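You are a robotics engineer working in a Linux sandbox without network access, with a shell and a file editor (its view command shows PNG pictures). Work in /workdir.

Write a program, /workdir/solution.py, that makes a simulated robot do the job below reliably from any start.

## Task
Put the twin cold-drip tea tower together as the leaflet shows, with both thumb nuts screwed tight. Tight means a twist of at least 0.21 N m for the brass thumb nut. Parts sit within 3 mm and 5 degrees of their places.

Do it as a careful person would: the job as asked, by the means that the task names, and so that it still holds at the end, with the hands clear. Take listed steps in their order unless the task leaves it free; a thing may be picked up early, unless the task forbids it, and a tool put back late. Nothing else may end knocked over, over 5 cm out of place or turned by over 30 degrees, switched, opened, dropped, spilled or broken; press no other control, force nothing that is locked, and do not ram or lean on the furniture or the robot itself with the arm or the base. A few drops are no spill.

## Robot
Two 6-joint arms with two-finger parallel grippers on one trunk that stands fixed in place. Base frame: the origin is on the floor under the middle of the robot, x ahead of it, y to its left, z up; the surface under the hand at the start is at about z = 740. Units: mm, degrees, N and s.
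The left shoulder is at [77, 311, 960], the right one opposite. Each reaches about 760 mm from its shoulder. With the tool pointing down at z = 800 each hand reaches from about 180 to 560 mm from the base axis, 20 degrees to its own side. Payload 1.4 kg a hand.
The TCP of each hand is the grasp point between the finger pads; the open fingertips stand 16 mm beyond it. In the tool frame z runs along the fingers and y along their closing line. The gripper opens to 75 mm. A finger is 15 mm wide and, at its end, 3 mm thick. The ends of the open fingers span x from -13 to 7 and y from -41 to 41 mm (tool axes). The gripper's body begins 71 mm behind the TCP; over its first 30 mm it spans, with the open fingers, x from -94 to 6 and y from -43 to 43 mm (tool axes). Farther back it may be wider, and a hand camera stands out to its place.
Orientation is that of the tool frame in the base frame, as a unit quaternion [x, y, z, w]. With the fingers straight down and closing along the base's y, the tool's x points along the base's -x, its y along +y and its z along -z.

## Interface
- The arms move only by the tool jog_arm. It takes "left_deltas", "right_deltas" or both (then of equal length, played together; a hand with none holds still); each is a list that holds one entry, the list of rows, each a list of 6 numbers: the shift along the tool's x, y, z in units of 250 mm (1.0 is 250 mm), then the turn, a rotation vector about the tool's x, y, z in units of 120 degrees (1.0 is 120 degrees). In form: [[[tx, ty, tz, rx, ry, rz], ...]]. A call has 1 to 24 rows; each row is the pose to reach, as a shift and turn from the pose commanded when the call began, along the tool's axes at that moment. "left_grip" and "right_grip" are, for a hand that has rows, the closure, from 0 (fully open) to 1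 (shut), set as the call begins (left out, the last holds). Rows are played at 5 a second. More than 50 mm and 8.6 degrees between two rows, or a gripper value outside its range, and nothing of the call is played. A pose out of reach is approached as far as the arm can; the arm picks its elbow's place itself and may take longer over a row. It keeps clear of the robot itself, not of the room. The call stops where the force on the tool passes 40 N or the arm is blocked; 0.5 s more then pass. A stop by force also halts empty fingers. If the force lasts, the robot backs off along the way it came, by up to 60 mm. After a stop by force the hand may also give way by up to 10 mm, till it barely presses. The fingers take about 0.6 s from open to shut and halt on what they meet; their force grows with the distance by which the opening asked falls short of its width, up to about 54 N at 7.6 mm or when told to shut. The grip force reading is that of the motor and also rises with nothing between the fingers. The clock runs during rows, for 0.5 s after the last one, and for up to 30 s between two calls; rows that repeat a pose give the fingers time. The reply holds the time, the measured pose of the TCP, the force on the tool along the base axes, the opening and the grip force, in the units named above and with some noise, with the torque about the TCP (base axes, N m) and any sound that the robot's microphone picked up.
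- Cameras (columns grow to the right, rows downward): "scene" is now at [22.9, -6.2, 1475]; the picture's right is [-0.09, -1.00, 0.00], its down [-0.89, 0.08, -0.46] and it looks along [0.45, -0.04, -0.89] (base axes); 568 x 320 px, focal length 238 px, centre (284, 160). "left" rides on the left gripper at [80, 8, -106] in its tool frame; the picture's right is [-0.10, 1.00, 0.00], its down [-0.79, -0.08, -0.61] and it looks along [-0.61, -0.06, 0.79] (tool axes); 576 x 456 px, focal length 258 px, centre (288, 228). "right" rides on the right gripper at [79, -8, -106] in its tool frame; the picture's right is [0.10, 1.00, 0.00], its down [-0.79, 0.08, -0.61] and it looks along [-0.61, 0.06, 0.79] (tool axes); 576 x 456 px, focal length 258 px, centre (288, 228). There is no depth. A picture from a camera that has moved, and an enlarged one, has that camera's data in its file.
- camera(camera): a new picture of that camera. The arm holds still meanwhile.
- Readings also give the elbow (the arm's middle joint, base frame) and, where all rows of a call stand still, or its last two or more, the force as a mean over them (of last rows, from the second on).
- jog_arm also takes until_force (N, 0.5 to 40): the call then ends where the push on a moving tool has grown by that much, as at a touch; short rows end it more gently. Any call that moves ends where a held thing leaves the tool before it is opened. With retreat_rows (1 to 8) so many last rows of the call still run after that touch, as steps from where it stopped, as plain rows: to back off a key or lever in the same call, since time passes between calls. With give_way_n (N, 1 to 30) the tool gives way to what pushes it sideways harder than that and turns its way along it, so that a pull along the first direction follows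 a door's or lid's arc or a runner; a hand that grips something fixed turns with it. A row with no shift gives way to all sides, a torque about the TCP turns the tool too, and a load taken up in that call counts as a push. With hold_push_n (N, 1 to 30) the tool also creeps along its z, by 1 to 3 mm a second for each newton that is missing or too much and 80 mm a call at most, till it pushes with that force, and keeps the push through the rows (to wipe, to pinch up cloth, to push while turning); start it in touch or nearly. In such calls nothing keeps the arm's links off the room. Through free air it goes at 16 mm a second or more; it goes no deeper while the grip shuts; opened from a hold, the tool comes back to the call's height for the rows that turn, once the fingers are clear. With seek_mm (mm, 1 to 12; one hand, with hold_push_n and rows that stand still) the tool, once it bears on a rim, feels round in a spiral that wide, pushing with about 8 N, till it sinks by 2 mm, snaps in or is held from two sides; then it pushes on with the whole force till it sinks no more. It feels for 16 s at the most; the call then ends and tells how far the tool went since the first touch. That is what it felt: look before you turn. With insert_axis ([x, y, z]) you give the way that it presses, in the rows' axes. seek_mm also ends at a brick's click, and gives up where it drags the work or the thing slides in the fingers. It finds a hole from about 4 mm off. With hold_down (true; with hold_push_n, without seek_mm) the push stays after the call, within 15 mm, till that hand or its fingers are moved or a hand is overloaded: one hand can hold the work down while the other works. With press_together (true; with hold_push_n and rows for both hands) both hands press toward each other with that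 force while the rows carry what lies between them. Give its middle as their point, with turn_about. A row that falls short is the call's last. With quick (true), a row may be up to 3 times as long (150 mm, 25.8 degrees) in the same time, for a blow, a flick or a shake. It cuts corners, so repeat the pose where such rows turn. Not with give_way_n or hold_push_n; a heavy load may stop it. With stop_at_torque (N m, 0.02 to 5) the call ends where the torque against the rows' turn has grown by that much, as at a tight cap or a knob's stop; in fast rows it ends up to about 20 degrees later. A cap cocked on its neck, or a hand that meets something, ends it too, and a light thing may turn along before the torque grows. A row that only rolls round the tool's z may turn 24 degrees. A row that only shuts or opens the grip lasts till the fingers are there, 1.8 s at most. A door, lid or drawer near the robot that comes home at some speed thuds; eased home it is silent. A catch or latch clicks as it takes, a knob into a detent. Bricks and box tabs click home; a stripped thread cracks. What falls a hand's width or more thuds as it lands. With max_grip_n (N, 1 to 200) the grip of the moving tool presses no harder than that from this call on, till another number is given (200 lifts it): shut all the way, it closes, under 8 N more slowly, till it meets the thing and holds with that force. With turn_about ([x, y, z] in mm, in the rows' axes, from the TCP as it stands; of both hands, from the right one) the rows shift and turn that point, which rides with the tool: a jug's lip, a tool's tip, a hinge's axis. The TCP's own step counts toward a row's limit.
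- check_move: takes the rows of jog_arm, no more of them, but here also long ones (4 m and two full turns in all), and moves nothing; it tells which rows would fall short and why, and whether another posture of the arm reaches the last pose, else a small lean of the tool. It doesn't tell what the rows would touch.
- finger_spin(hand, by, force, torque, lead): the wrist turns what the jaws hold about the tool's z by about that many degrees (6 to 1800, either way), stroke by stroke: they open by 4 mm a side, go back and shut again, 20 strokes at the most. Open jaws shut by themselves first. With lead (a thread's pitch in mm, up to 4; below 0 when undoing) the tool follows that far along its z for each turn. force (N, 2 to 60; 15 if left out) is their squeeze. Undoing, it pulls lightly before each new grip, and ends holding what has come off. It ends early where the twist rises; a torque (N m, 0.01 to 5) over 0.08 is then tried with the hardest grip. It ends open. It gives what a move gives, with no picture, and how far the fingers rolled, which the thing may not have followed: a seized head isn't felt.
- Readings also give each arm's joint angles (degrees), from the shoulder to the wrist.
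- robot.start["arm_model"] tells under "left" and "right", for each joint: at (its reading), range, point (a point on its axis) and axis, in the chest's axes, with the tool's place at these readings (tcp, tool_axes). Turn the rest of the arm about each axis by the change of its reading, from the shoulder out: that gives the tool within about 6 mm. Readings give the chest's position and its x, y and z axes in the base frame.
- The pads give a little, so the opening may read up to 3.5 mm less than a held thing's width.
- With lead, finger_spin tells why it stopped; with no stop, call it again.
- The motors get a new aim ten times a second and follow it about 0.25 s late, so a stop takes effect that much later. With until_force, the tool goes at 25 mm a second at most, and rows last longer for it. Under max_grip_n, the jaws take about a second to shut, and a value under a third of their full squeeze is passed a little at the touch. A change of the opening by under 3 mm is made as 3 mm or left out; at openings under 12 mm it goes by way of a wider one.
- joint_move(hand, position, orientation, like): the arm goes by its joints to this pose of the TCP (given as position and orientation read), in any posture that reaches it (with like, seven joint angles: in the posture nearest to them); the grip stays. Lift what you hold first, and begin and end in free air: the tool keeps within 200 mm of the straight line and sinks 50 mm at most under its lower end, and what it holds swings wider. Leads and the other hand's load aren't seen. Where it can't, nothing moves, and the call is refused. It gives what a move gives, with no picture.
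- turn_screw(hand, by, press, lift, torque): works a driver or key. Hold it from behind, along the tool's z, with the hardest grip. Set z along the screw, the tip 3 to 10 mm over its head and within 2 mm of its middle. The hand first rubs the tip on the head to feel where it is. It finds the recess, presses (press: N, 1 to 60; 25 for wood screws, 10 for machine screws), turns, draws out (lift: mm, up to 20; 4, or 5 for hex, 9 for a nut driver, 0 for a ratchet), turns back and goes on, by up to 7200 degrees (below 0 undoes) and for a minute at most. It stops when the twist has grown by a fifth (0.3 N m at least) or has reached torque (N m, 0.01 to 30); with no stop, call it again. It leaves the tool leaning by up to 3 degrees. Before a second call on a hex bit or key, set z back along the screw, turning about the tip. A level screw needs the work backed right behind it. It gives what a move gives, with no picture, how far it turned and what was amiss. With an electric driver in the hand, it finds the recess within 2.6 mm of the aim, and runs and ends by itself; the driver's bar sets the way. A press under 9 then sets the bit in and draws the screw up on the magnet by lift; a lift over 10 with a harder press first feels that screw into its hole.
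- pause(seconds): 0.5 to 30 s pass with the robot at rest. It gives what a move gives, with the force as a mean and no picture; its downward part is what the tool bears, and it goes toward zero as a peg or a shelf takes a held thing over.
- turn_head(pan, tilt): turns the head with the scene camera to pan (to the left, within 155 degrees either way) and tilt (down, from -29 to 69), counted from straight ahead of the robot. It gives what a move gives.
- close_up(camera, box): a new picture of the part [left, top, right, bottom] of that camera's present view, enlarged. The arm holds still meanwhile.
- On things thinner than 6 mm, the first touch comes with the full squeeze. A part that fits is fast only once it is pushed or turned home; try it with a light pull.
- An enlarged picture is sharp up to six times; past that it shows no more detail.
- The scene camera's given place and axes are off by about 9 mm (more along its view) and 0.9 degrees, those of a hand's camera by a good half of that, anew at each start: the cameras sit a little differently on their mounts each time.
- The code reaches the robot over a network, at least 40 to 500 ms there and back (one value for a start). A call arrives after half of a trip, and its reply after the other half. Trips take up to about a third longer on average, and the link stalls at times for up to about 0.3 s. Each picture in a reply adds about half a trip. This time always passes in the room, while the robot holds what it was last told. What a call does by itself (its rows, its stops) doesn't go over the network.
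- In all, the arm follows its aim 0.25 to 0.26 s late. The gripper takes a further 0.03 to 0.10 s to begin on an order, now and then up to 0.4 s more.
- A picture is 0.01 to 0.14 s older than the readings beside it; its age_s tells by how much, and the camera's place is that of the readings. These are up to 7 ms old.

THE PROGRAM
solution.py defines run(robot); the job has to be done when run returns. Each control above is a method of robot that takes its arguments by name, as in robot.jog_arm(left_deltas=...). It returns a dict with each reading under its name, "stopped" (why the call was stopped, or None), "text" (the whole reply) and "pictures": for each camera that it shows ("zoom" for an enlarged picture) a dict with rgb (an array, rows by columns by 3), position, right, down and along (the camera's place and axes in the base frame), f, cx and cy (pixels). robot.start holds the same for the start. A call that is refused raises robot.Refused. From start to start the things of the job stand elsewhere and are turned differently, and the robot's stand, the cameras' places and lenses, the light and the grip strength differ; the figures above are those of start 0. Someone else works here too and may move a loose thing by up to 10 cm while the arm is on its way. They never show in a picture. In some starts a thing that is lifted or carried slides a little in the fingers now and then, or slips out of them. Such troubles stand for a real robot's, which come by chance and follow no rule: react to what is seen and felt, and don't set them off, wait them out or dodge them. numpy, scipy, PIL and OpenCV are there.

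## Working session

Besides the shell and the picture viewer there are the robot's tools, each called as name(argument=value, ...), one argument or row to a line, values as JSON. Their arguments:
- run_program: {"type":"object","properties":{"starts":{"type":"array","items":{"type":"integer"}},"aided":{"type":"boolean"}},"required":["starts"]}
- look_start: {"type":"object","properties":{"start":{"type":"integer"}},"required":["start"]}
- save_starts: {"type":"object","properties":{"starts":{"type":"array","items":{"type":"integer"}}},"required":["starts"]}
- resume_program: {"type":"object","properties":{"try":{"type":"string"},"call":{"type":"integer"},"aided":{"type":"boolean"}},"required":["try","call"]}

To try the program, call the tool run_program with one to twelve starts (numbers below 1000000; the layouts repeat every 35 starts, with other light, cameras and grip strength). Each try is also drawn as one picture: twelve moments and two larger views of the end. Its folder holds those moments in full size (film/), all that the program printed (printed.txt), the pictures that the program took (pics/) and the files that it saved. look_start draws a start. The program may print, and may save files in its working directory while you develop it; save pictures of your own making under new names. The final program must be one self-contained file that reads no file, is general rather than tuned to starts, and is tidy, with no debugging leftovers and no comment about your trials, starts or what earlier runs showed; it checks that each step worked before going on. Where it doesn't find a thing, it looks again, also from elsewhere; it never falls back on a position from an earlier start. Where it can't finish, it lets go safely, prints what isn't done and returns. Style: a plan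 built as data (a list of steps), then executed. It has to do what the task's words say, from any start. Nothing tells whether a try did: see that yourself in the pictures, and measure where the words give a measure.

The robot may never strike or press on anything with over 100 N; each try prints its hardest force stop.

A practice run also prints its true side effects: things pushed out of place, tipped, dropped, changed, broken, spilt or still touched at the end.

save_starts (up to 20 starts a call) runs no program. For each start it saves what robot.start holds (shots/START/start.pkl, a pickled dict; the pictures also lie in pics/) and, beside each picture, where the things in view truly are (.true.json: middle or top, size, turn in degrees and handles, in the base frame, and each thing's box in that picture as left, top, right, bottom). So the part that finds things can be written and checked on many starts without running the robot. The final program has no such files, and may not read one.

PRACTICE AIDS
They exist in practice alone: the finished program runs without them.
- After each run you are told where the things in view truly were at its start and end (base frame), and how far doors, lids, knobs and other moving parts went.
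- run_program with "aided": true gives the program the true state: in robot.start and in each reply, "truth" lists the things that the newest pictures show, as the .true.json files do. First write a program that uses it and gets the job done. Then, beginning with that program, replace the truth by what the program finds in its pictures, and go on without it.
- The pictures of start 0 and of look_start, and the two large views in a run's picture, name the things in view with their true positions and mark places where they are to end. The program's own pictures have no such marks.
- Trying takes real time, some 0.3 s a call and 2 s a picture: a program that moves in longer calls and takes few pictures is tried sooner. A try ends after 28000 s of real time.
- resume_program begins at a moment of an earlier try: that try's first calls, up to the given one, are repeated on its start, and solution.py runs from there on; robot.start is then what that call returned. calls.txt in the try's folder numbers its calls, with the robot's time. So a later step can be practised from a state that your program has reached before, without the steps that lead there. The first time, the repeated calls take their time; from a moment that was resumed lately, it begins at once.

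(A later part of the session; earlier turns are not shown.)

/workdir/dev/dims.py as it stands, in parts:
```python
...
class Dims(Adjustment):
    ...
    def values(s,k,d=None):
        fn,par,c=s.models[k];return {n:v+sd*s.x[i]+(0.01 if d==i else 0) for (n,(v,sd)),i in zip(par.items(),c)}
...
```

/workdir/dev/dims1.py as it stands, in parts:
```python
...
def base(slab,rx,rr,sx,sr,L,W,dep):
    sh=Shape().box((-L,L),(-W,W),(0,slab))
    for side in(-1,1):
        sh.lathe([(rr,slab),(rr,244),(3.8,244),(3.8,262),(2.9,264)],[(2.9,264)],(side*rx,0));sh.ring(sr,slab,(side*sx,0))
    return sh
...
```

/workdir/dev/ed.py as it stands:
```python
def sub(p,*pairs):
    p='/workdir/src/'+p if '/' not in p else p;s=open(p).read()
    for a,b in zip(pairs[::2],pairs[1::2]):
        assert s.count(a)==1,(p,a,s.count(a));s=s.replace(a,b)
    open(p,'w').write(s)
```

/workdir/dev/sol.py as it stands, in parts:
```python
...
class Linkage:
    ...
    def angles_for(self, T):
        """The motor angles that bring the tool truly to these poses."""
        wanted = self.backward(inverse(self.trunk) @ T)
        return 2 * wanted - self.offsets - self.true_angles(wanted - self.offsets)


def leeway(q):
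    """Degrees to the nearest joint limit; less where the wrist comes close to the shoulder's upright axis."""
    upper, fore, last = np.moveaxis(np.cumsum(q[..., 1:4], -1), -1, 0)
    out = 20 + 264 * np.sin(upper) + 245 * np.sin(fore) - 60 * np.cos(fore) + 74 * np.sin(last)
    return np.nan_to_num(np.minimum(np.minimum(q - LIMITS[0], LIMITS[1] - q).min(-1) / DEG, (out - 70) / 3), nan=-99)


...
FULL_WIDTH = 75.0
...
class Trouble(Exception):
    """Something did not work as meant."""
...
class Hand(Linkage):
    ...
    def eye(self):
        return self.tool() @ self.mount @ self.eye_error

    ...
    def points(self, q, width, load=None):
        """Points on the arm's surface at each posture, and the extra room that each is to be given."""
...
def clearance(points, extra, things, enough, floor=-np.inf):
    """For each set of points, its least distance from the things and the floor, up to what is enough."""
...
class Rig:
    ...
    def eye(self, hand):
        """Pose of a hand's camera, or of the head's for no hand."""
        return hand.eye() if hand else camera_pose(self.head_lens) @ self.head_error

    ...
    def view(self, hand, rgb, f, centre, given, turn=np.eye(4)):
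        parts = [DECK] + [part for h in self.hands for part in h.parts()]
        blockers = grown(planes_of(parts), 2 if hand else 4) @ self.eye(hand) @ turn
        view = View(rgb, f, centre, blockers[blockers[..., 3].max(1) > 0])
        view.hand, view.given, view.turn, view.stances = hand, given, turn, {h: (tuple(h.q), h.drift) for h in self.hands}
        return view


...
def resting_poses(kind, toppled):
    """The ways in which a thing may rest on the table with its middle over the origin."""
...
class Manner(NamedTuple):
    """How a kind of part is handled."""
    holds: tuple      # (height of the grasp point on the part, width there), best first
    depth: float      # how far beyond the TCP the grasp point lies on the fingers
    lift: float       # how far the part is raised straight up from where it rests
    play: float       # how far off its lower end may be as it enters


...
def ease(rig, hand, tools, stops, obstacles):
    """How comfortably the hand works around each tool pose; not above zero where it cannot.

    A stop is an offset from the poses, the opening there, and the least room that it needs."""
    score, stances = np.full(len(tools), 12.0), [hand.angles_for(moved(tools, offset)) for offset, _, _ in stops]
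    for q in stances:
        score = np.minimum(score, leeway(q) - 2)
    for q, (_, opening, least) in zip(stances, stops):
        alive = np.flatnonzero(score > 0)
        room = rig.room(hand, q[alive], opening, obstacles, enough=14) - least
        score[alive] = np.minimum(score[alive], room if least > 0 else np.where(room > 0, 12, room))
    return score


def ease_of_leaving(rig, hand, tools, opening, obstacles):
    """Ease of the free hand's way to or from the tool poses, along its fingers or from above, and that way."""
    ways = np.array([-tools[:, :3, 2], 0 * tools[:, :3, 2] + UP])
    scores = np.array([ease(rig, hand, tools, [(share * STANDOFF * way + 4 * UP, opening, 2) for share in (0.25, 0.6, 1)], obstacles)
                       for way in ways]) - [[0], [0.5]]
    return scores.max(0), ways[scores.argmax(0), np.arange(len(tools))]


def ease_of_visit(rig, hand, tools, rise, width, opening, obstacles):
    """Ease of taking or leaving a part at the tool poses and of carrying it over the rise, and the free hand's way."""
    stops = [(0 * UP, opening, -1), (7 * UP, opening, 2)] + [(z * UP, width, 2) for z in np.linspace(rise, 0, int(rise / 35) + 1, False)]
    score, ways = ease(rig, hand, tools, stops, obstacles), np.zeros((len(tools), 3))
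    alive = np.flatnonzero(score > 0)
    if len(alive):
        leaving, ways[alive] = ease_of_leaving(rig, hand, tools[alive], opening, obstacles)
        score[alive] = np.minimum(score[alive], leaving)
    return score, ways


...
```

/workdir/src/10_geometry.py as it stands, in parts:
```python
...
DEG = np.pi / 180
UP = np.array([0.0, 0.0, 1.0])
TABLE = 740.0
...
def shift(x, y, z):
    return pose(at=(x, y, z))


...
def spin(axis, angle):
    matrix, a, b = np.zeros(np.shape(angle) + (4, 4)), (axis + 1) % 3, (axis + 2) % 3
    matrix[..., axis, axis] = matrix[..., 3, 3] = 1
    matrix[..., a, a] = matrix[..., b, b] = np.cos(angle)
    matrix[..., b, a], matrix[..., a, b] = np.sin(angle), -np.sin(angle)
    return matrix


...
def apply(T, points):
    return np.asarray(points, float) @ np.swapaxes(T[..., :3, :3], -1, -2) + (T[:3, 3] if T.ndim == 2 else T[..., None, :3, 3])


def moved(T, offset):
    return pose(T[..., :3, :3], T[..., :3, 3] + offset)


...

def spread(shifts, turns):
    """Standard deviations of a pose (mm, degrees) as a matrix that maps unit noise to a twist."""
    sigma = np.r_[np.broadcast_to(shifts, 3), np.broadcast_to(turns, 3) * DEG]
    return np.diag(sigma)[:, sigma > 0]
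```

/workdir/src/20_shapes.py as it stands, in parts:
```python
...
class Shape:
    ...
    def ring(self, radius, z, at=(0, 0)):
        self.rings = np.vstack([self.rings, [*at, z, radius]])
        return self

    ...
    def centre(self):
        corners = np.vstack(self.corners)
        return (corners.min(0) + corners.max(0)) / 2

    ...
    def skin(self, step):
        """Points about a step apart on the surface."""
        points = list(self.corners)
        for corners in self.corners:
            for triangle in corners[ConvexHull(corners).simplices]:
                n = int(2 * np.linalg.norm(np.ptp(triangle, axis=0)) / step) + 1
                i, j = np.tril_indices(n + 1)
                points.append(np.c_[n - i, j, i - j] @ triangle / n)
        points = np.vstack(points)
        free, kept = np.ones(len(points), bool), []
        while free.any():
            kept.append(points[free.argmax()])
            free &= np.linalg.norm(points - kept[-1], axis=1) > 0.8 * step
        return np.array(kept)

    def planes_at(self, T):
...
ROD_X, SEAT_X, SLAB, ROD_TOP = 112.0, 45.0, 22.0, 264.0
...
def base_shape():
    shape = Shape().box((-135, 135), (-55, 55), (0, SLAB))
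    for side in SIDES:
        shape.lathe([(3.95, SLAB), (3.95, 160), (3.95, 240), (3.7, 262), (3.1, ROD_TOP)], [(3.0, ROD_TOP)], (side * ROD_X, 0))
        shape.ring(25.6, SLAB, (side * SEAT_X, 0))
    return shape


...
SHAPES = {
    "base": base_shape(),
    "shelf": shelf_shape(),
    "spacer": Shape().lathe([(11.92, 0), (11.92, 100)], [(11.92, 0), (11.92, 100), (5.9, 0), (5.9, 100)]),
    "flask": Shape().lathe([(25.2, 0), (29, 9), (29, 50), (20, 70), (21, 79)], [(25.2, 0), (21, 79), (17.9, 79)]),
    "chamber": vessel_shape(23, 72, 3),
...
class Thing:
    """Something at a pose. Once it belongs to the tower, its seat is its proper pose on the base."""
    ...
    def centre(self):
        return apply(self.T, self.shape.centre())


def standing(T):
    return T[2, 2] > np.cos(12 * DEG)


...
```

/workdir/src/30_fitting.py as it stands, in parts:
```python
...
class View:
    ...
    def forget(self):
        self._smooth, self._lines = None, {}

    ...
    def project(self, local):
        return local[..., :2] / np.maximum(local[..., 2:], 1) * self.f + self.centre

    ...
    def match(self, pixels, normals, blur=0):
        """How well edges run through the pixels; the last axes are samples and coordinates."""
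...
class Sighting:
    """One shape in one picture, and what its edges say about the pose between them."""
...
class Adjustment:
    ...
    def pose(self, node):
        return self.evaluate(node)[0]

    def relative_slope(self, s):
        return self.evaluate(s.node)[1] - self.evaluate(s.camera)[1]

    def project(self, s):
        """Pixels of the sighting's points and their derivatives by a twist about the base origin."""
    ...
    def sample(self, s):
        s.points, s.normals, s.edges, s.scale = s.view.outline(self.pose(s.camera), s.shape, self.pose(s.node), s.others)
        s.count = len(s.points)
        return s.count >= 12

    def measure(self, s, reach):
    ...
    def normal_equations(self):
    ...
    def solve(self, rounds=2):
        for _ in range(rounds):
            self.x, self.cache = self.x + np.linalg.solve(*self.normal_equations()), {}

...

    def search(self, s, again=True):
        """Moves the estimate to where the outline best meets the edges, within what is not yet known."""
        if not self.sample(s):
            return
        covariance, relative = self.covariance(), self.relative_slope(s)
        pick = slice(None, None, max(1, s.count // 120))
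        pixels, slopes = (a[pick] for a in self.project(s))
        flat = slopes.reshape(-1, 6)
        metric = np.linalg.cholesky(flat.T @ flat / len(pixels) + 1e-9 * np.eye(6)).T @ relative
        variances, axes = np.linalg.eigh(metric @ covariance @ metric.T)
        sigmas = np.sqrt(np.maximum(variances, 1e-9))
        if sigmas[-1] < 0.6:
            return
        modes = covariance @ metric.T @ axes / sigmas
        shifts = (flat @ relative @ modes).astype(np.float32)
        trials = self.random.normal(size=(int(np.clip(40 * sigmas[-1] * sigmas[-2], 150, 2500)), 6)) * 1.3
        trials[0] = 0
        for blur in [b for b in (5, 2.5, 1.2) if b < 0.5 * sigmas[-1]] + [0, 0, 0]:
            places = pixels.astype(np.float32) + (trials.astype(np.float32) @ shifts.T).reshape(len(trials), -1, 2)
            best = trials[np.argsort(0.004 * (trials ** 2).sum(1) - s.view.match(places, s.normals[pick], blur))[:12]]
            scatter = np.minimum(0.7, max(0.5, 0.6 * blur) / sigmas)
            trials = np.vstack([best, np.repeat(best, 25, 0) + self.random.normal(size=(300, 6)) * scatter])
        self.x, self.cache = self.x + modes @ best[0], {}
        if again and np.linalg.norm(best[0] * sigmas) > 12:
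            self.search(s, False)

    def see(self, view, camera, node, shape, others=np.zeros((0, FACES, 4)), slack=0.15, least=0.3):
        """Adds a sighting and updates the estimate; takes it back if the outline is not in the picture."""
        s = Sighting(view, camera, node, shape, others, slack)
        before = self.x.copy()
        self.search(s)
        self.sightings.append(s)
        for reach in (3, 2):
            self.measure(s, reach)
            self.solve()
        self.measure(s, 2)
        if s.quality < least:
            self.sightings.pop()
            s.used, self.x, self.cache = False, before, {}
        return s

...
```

View /tmp/a.png

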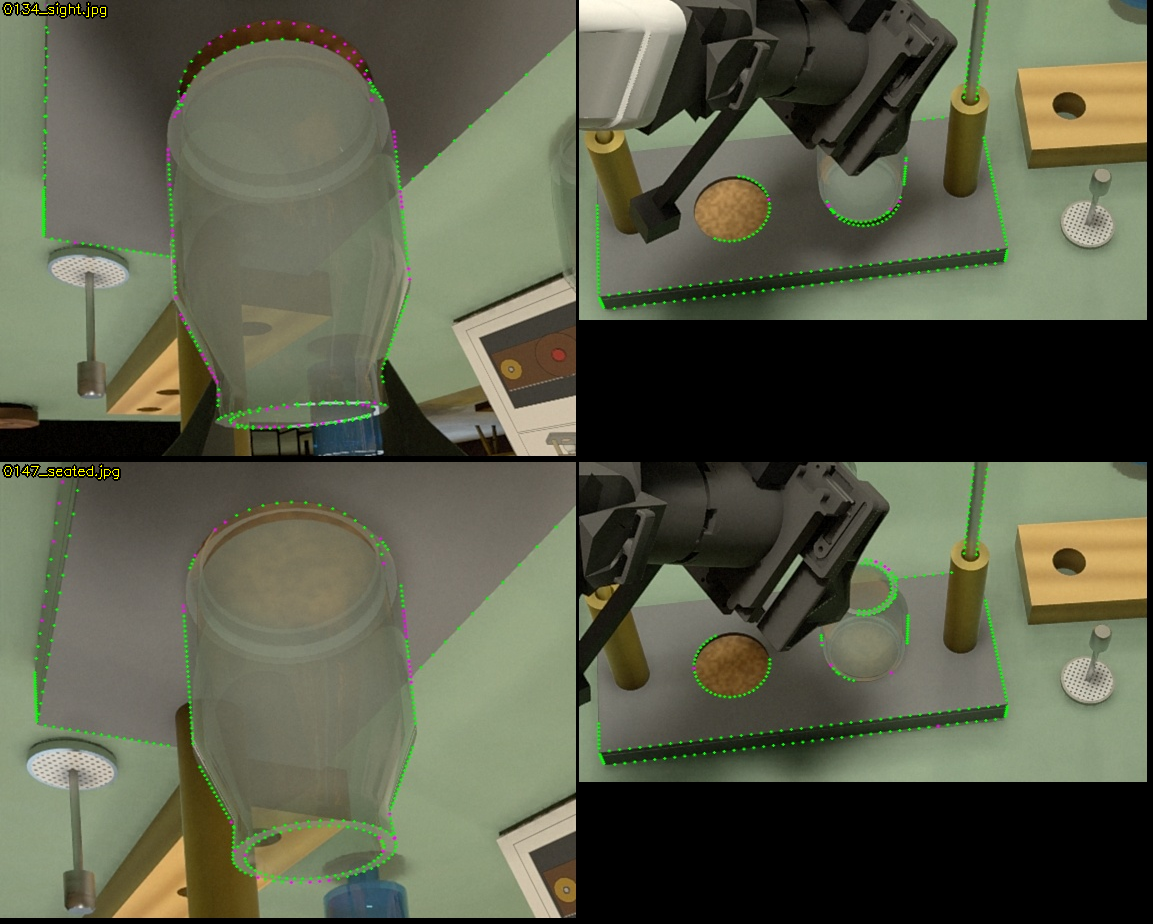

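```bash
cd /workdir; cp -r src /tmp/src_old; mkdir -p old; cp -r src old/src_a; python3 - <<'E'
import sys;sys.path[:0]=['dev']
from ed import sub
s=open('src/30_fitting.py').read()
i=s.index("    def search(self, s, again=True):")
s=s[:i]+'''    def search(self, s, again=True):
        """Estimates, within what is not yet known, at which the outline meets the edges best."""
        before = self.x
        if not self.sample(s):
            return [before]
        covariance, relative = self.covariance(), self.relative_slope(s)
        pick = slice(None, None, max(1, s.count // 120))
        pixels, slopes = (a[pick] for a in self.project(s))
        flat = slopes.reshape(-1, 6)
        metric = np.linalg.cholesky(flat.T @ flat / len(pixels) + 1e-9 * np.eye(6)).T @ relative
        variances, axes = np.linalg.eigh(metric @ covariance @ metric.T)
        sigmas = np.sqrt(np.maximum(variances, 1e-9))
        if sigmas[-1] < 0.6:
            return [before]
        modes = covariance @ metric.T @ axes / sigmas
        shifts = (flat @ relative @ modes).astype(np.float32)
        trials = self.random.normal(size=(int(np.clip(40 * sigmas[-1] * sigmas[-2], 150, 2500)), 6)) * 1.3
        trials[0] = 0
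        for blur in [b for b in (5, 2.5, 1.2) if b < 0.5 * sigmas[-1]] + [0, 0, 0]:
            places = pixels.astype(np.float32) + (trials.astype(np.float32) @ shifts.T).reshape(len(trials), -1, 2)
            trials = trials[np.argsort(0.004 * (trials ** 2).sum(1) - s.view.match(places, s.normals[pick], blur))]
            peaks = trials[distinct(trials * sigmas, 2 + blur, 6)]
            best, scatter = np.vstack([trials[:6], peaks]), np.minimum(0.7, max(0.5, 0.6 * blur) / sigmas)
            trials = np.vstack([best, np.repeat(best, 25, 0) + self.random.normal(size=(25 * len(best), 6)) * scatter])
        if again and np.linalg.norm(peaks[0] * sigmas) > 12:
            self.x, self.cache = before + modes @ peaks[0], {}
            return self.search(s, False)[:2] + [before]
        peaks = np.vstack([peaks[:2], np.zeros(6)])
        return [before + modes @ peak for peak in peaks[distinct(peaks * sigmas, 1.5, 3)]]

    def see(self, view, camera, node, shape, others, slack=0.15, least=0.3):
        """Adds a sighting and updates the estimate; takes it back if the outline is not in the picture."""
        s = Sighting(view, camera, node, shape, others, slack)
        before, known, outcomes = self.x, self.normal_equations()[0], []
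        starts = self.search(s)
        self.sightings.append(s)
        for start in starts:
            self.x, self.cache = start, {}
            for reach in (3, 2):
                self.measure(s, reach)
                self.solve()
            self.measure(s, 2)
            outcomes.append((s.quality - 0.003 * (self.x - before) @ known @ (self.x - before), self.x))
        self.x, self.cache = max(outcomes, key=lambda outcome: outcome[0])[1], {}
        self.measure(s, 2)
        if s.quality < least:
            self.sightings.pop()
            s.used, self.x, self.cache = False, before, {}
        return s

    def polish(self, rounds=1):
        for _ in range(rounds):
            for s in self.sightings:
                self.measure(s, 2)
                s.view.forget()
            self.solve()
'''
open('src/30_fitting.py','w').write(s)
sub('10_geometry.py','''def spread(shifts''','''def distinct(points, gap, count):
    """Indices of up to count points, early ones first, that keep a gap between them."""
    free, kept = np.ones(len(points), bool), []
    while free.any() and len(kept) < count:
        kept.append(free.argmax())
        free &= np.linalg.norm(points - points[kept[-1]], axis=1) > gap
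    return kept


def spread(shifts''')
sub('20_shapes.py','''        free, kept = np.ones(len(points), bool), []
        while free.any():
            kept.append(points[free.argmax()])
            free &= np.linalg.norm(points - kept[-1], axis=1) > 0.8 * step
        return np.array(kept)
''','''        return points[distinct(points, 0.8 * step, len(points))]
''','shape.ring(25.6, SLAB','shape.ring(26.7, SLAB')
E
cat > src/70_grasps.py <<'E'


# ---------------------------------------------------------------------------- choosing grasps

class Hold(NamedTuple):
    height: float     # of the grasp point on the part
    width: float      # of the part there
    depth: float      # how far beyond the TCP the grasp point lies on the fingers


class Manner(NamedTuple):
    """How a kind of part is handled."""
    holds: tuple      # best first
    lift: float       # how far the part is raised straight up from where it rests
    play: float       # how far off its lower end may be as it enters


MANNERS = {
    "spacer": Manner((Hold(86, 24, 0), Hold(72, 24, 0), Hold(76, 24, 10)), 50, 1.2),
    "flask": Manner((Hold(40, 58, 3), Hold(75, 42, 6)), 40, 0.9),
    "shelf": Manner((Hold(9, 56, 6), Hold(14, 56, 6)), 40, 0.7),
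    "chamber": Manner((Hold(60, 46, 0), Hold(46, 46, 0)), 45, 1.5),
    "filter": Manner((Hold(61, 13, 5), Hold(60, 13, 13)), 40, 0.8),
    "nut": Manner((Hold(13.5, 30, 6), Hold(11, 30, 9)), 40, 0.6),
    "tank": Manner((Hold(76, 56, 0), Hold(58, 56, 0)), 45, 1.5),
    "lid": Manner((Hold(18.5, 57, 6),), 40, 0.9),
    "needle": Manner((Hold(90.5, 18, 6), Hold(87, 18, 12)), 95, 1.0),
}
SHELF_HOLDS = (-121, -60, -30, 0, 30, 50, 65, 80)
REVERSIBLE = ("spacer", "nut", "shelf")
HOVER, STANDOFF = 5.0, 70.0


class Grasp(NamedTuple):
    merit: float
    ease: float
    hand: Hand
    hold: Hold
    source: np.ndarray    # the part's pose where it is taken
    pick: np.ndarray      # the tool's pose on the part there, in the part's frame
    back: np.ndarray      # the direction from which the hand comes
    target: np.ndarray    # the part's pose where it is left
    place: np.ndarray     # the tool's pose on the part there


def opening_for(hold):
    return min(FULL_WIDTH, hold.width + 20)


def leaning(hold, pitch):
    """The tool's pose on a part with the fingers closing across it, leaning by the pitch."""
    return shift(0, 0, hold.height) @ spin(1, np.pi - pitch * DEG) @ shift(0, 0, -hold.depth)


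@functools.cache
def tool_poses(hand, kind, hold):
    """Rows of tool poses on a part, which differ within a row by a symmetry of the part, and the merit of each row."""
    flat = kind == "shelf"
    xs, pitches = np.array(list(itertools.product(SHELF_HOLDS if flat else [0], range(-40, 65, 4) if flat else range(-170, 190, 10)))).T
    rows, skin = moved(leaning(hold, pitches), np.outer(xs, (1, 0, 0))), hand.body.skin(15)
    merits = -2 * MANNERS[kind].holds.index(hold) - 3 * (pitches < 0) - np.abs(pitches - 35) / 30 - 0.12 * np.abs(xs)
    free = clearance(apply(rows, skin), np.zeros(len(skin)), [Thing(SHAPES[kind], np.eye(4))], 30) > 6
    return spin(2, np.arange(0, 360, 180 if flat else 15) * DEG) @ rows[free, None], merits[free]


def ease(rig, hand, tools, stops, obstacles):
    """How comfortably the hand works around each tool pose; not above zero where it cannot.

    A stop is an offset from the poses, the opening there, and the least room that it needs."""
    score, stances = np.full(len(tools), 12.0), [hand.angles_for(moved(tools, offset)) for offset, _, _ in stops]
    for q in stances:
        score = np.minimum(score, leeway(q) - 2)
    for q, (_, opening, least) in zip(stances, stops):
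        alive = np.flatnonzero(score > 0)
        room = rig.room(hand, q[alive], opening, obstacles, enough=14) - least
        score[alive] = np.minimum(score[alive], room if least > 0 else np.where(room > 0, 12, room))
    return score


def ease_of_leaving(rig, hand, tools, opening, obstacles):
    """Ease of the free hand's way to or from the tool poses, along its fingers or from above, and that way."""
    ways = np.array([-tools[:, :3, 2], 0 * tools[:, :3, 2] + UP])
    scores = np.array([ease(rig, hand, tools, [(share * STANDOFF * way + 4 * UP, opening, 2) for share in (0.25, 0.6, 1)], obstacles)
                       for way in ways]) - [[0], [0.5]]
    return scores.max(0), ways[scores.argmax(0), np.arange(len(tools))]


def ease_of_visit(rig, hand, tools, rise, width, opening, obstacles):
    """Ease of taking or leaving a part at the tool poses and of carrying it over the rise, and the free hand's way."""
    stops = [(0 * UP, opening, -1), (7 * UP, opening, 2)] + [(z * UP, width, 2) for z in np.linspace(rise, 0, int(rise / 35) + 1, False)]
    score, ways = ease(rig, hand, tools, stops, obstacles), np.zeros((len(tools), 3))
    alive = np.flatnonzero(score > 0)
    if len(alive):
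        leaving, ways[alive] = ease_of_leaving(rig, hand, tools[alive], opening, obstacles)
        score[alive] = np.minimum(score[alive], leaving)
    return score, ways


class Site:
    """A pose at which a part is taken or left, with the ease of every hand's every hold there."""

    def __init__(self, rig, part, T, rise, taking=True, partners=()):
        """With partners, only the rows of tool poses that serve at one of those sites are tried."""
        self.kind, self.T, self.eases, self.ways = part.kind, T, {}, {}
        around = [thing for thing in rig.things if thing is not part]
        for key in itertools.product(rig.hands, MANNERS[part.kind].holds):
            hand, hold = key
            tools = T @ tool_poses(hand, part.kind, hold)[0]
            tried = np.abs(tools[..., 2, 1]) < 0.26
            if partners:
                tried &= np.max([partner.eases[key].max(1) for partner in partners], 0)[:, None] > 0
            self.eases[key], self.ways[key] = np.zeros(tried.shape), np.zeros(tried.shape + (3,))
            if tried.any():
                opening = opening_for(hold) if taking else hold.width + 12
                self.eases[key][tried], self.ways[key][tried] = ease_of_visit(rig, hand, tools[tried], rise, hold.width, opening, around)


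def best_grasp(rig, source, target):
    """The best way to take a part at one site and leave it at another, or None. A rig that has had to retry varies its choice."""
    found = []
    for (hand, hold), picks in source.eases.items():
        places, (holds, merits) = target.eases[hand, hold], tool_poses(hand, source.kind, hold)
        worst = np.minimum(picks[:, :, None], places[:, None])
        if worst.max() > 0:
            starts, ends = hand.angles_for(source.T @ holds)[:, :, None], hand.angles_for(target.T @ holds)[:, None]
            pairs = 2 * worst + 0.3 * (picks[:, :, None] + places[:, None]) + merits[:, None, None]
            pairs -= np.abs(starts - ends).max(-1) + 1.5 * np.abs(ends[..., 4] - np.pi / 2)
            pairs += rig.variety * rig.random.normal(size=(len(pairs), 1, pairs.shape[2]))
            row, i, j = np.unravel_index(np.where(worst > 0, pairs, -np.inf).argmax(), pairs.shape)
            found.append(Grasp(pairs[row, i, j], worst[row, i, j], hand, hold, source.T, holds[row, i],
                               source.ways[hand, hold][row, i], target.T, holds[row, j]))
    return max(found, key=lambda grasp: grasp.merit, default=None)


def frames_of(part):
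    """The poses by which a resting part may be reckoned: either end up if both are alike, and with y level if it lies."""
    frames = [part.T]
    if part.kind in REVERSIBLE:
        frames.append(part.T @ moved(spin(1, np.pi), 2 * part.shape.centre()))
        frames = [T for T in frames if T[2, 2] > -0.5]
    return [T if part.kind == "shelf" or standing(T) else T @ spin(2, np.arctan2(T[2, 1], T[2, 0])) for T in frames]


def free_places(rig, part, lying=False):
    """Poses in which a part can be left on bare table, the roomiest and handiest first."""
    poses = [T for T in resting_poses(part.kind, lying)[::5 if part.kind == "shelf" or lying else 1] if (abs(T[2, 2]) < 0.3) == lying]
    spots = np.array(list(itertools.product(range(270, 600, 25), range(-475, 500, 25), [0])), float)
    poses = moved(np.array(poses)[:, None], spots).reshape(-1, 4, 4)
    poses[:, 2, 3] -= apply(poses, np.vstack(part.shape.corners))[..., 2].min(1) - TABLE
    skin = apply(poses, part.shape.skin(20))
    room = np.minimum(rig.bare(skin).min(1) + 12, clearance(skin, np.zeros(skin.shape[1]), [t for t in rig.things if t is not part], 70))
    merits = room - 0.15 * np.hypot(poses[:, 0, 3] - 390, np.abs(poses[:, 1, 3]) - 170)
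    return poses[[k for k in np.argsort(-merits) if room[k] > 18]]


def plan_transfer(rig, parts, seat, rise):
    """One of the parts and a grasp that takes it to the seat, or else to a place from where another grasp does."""
    sites = [(part, Site(rig, part, T, MANNERS[part.kind].lift)) for part in parts for T in frames_of(part)]
    options = [(part, best_grasp(rig, site, Site(rig, part, seat, rise, False, [site]))) for part, site in sites]
    options = [(grasp.merit, grasp.ease, part, grasp) for part, grasp in options if grasp]
    for part, site in sorted(sites, key=lambda entry: -sum(np.maximum(e, 0).sum() for e in entry[1].eases.values())):
        if any(option[1] > 2.5 for option in options):
            break
        goal, places = Site(rig, part, seat, rise, False), free_places(rig, part, part.kind == "needle")
        axes = places[:, :3, 0] * places[:, :1, 0] if part.kind == "shelf" else places[:, :3, 2]
        for T in places[distinct(np.c_[places[:, :3, 3], 350 * axes], 110, 45)]:
            halt = Site(rig, part, T, MANNERS[part.kind].lift, True, [site, goal])
            legs = best_grasp(rig, site, halt), best_grasp(rig, halt, goal)
            if all(legs):
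                options.append((min(leg.merit for leg in legs) - 6, min(leg.ease for leg in legs), part, legs[0]))
                if options[-1][1] > 6 or len(options) > 8:
                    break
    if not options:
        raise Trouble("no hand can take the part to its place")
    return max(options, key=lambda option: option[0])[2:]


def plan_stroke(rig, nut, opening):
    """The hand and the tool poses of the longest clockwise stroke around a nut, and the way to its first pose."""
    around, found = [thing for thing in rig.things if thing is not nut], []
    for hand, pitch in itertools.product(rig.hands, range(30, 100, 10)):
        tools = rig.base.T @ nut.seat @ spin(2, np.arange(0, -360, -5) * DEG) @ leaning(MANNERS["nut"].holds[0], pitch)
        eases, q = ease(rig, hand, tools, [(0 * UP, opening, 0), (8 * UP, opening, 2)], around), hand.angles_for(tools)
        good = (eases > 3) & (np.abs(q - np.roll(q, 1, 0)).max(1) < 11 * DEG)
        if good.any():
            leaving, ways = ease_of_leaving(rig, hand, moved(tools, 6 * UP), opening, around)
            onward = (np.arange(len(tools))[:, None] + np.arange(23)) % len(tools)
            runs = np.cumprod(good[onward], 1) * (leaving > 1)[:, None]
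            merits = (runs * (1 + 0.02 * eases[onward])).sum(1) - abs(pitch - 50) / 12 + rig.variety * rig.random.normal()
            first = merits.argmax()
            found.append((merits[first], hand, tools[onward[first][runs[first] > 0]], ways[first]))
    found = [entry for entry in found if len(entry[2]) > 6]
    if not found:
        raise Trouble("no hand can turn the nut")
    return max(found, key=lambda entry: entry[0])[1:]
E
```

```text
(no output)
```

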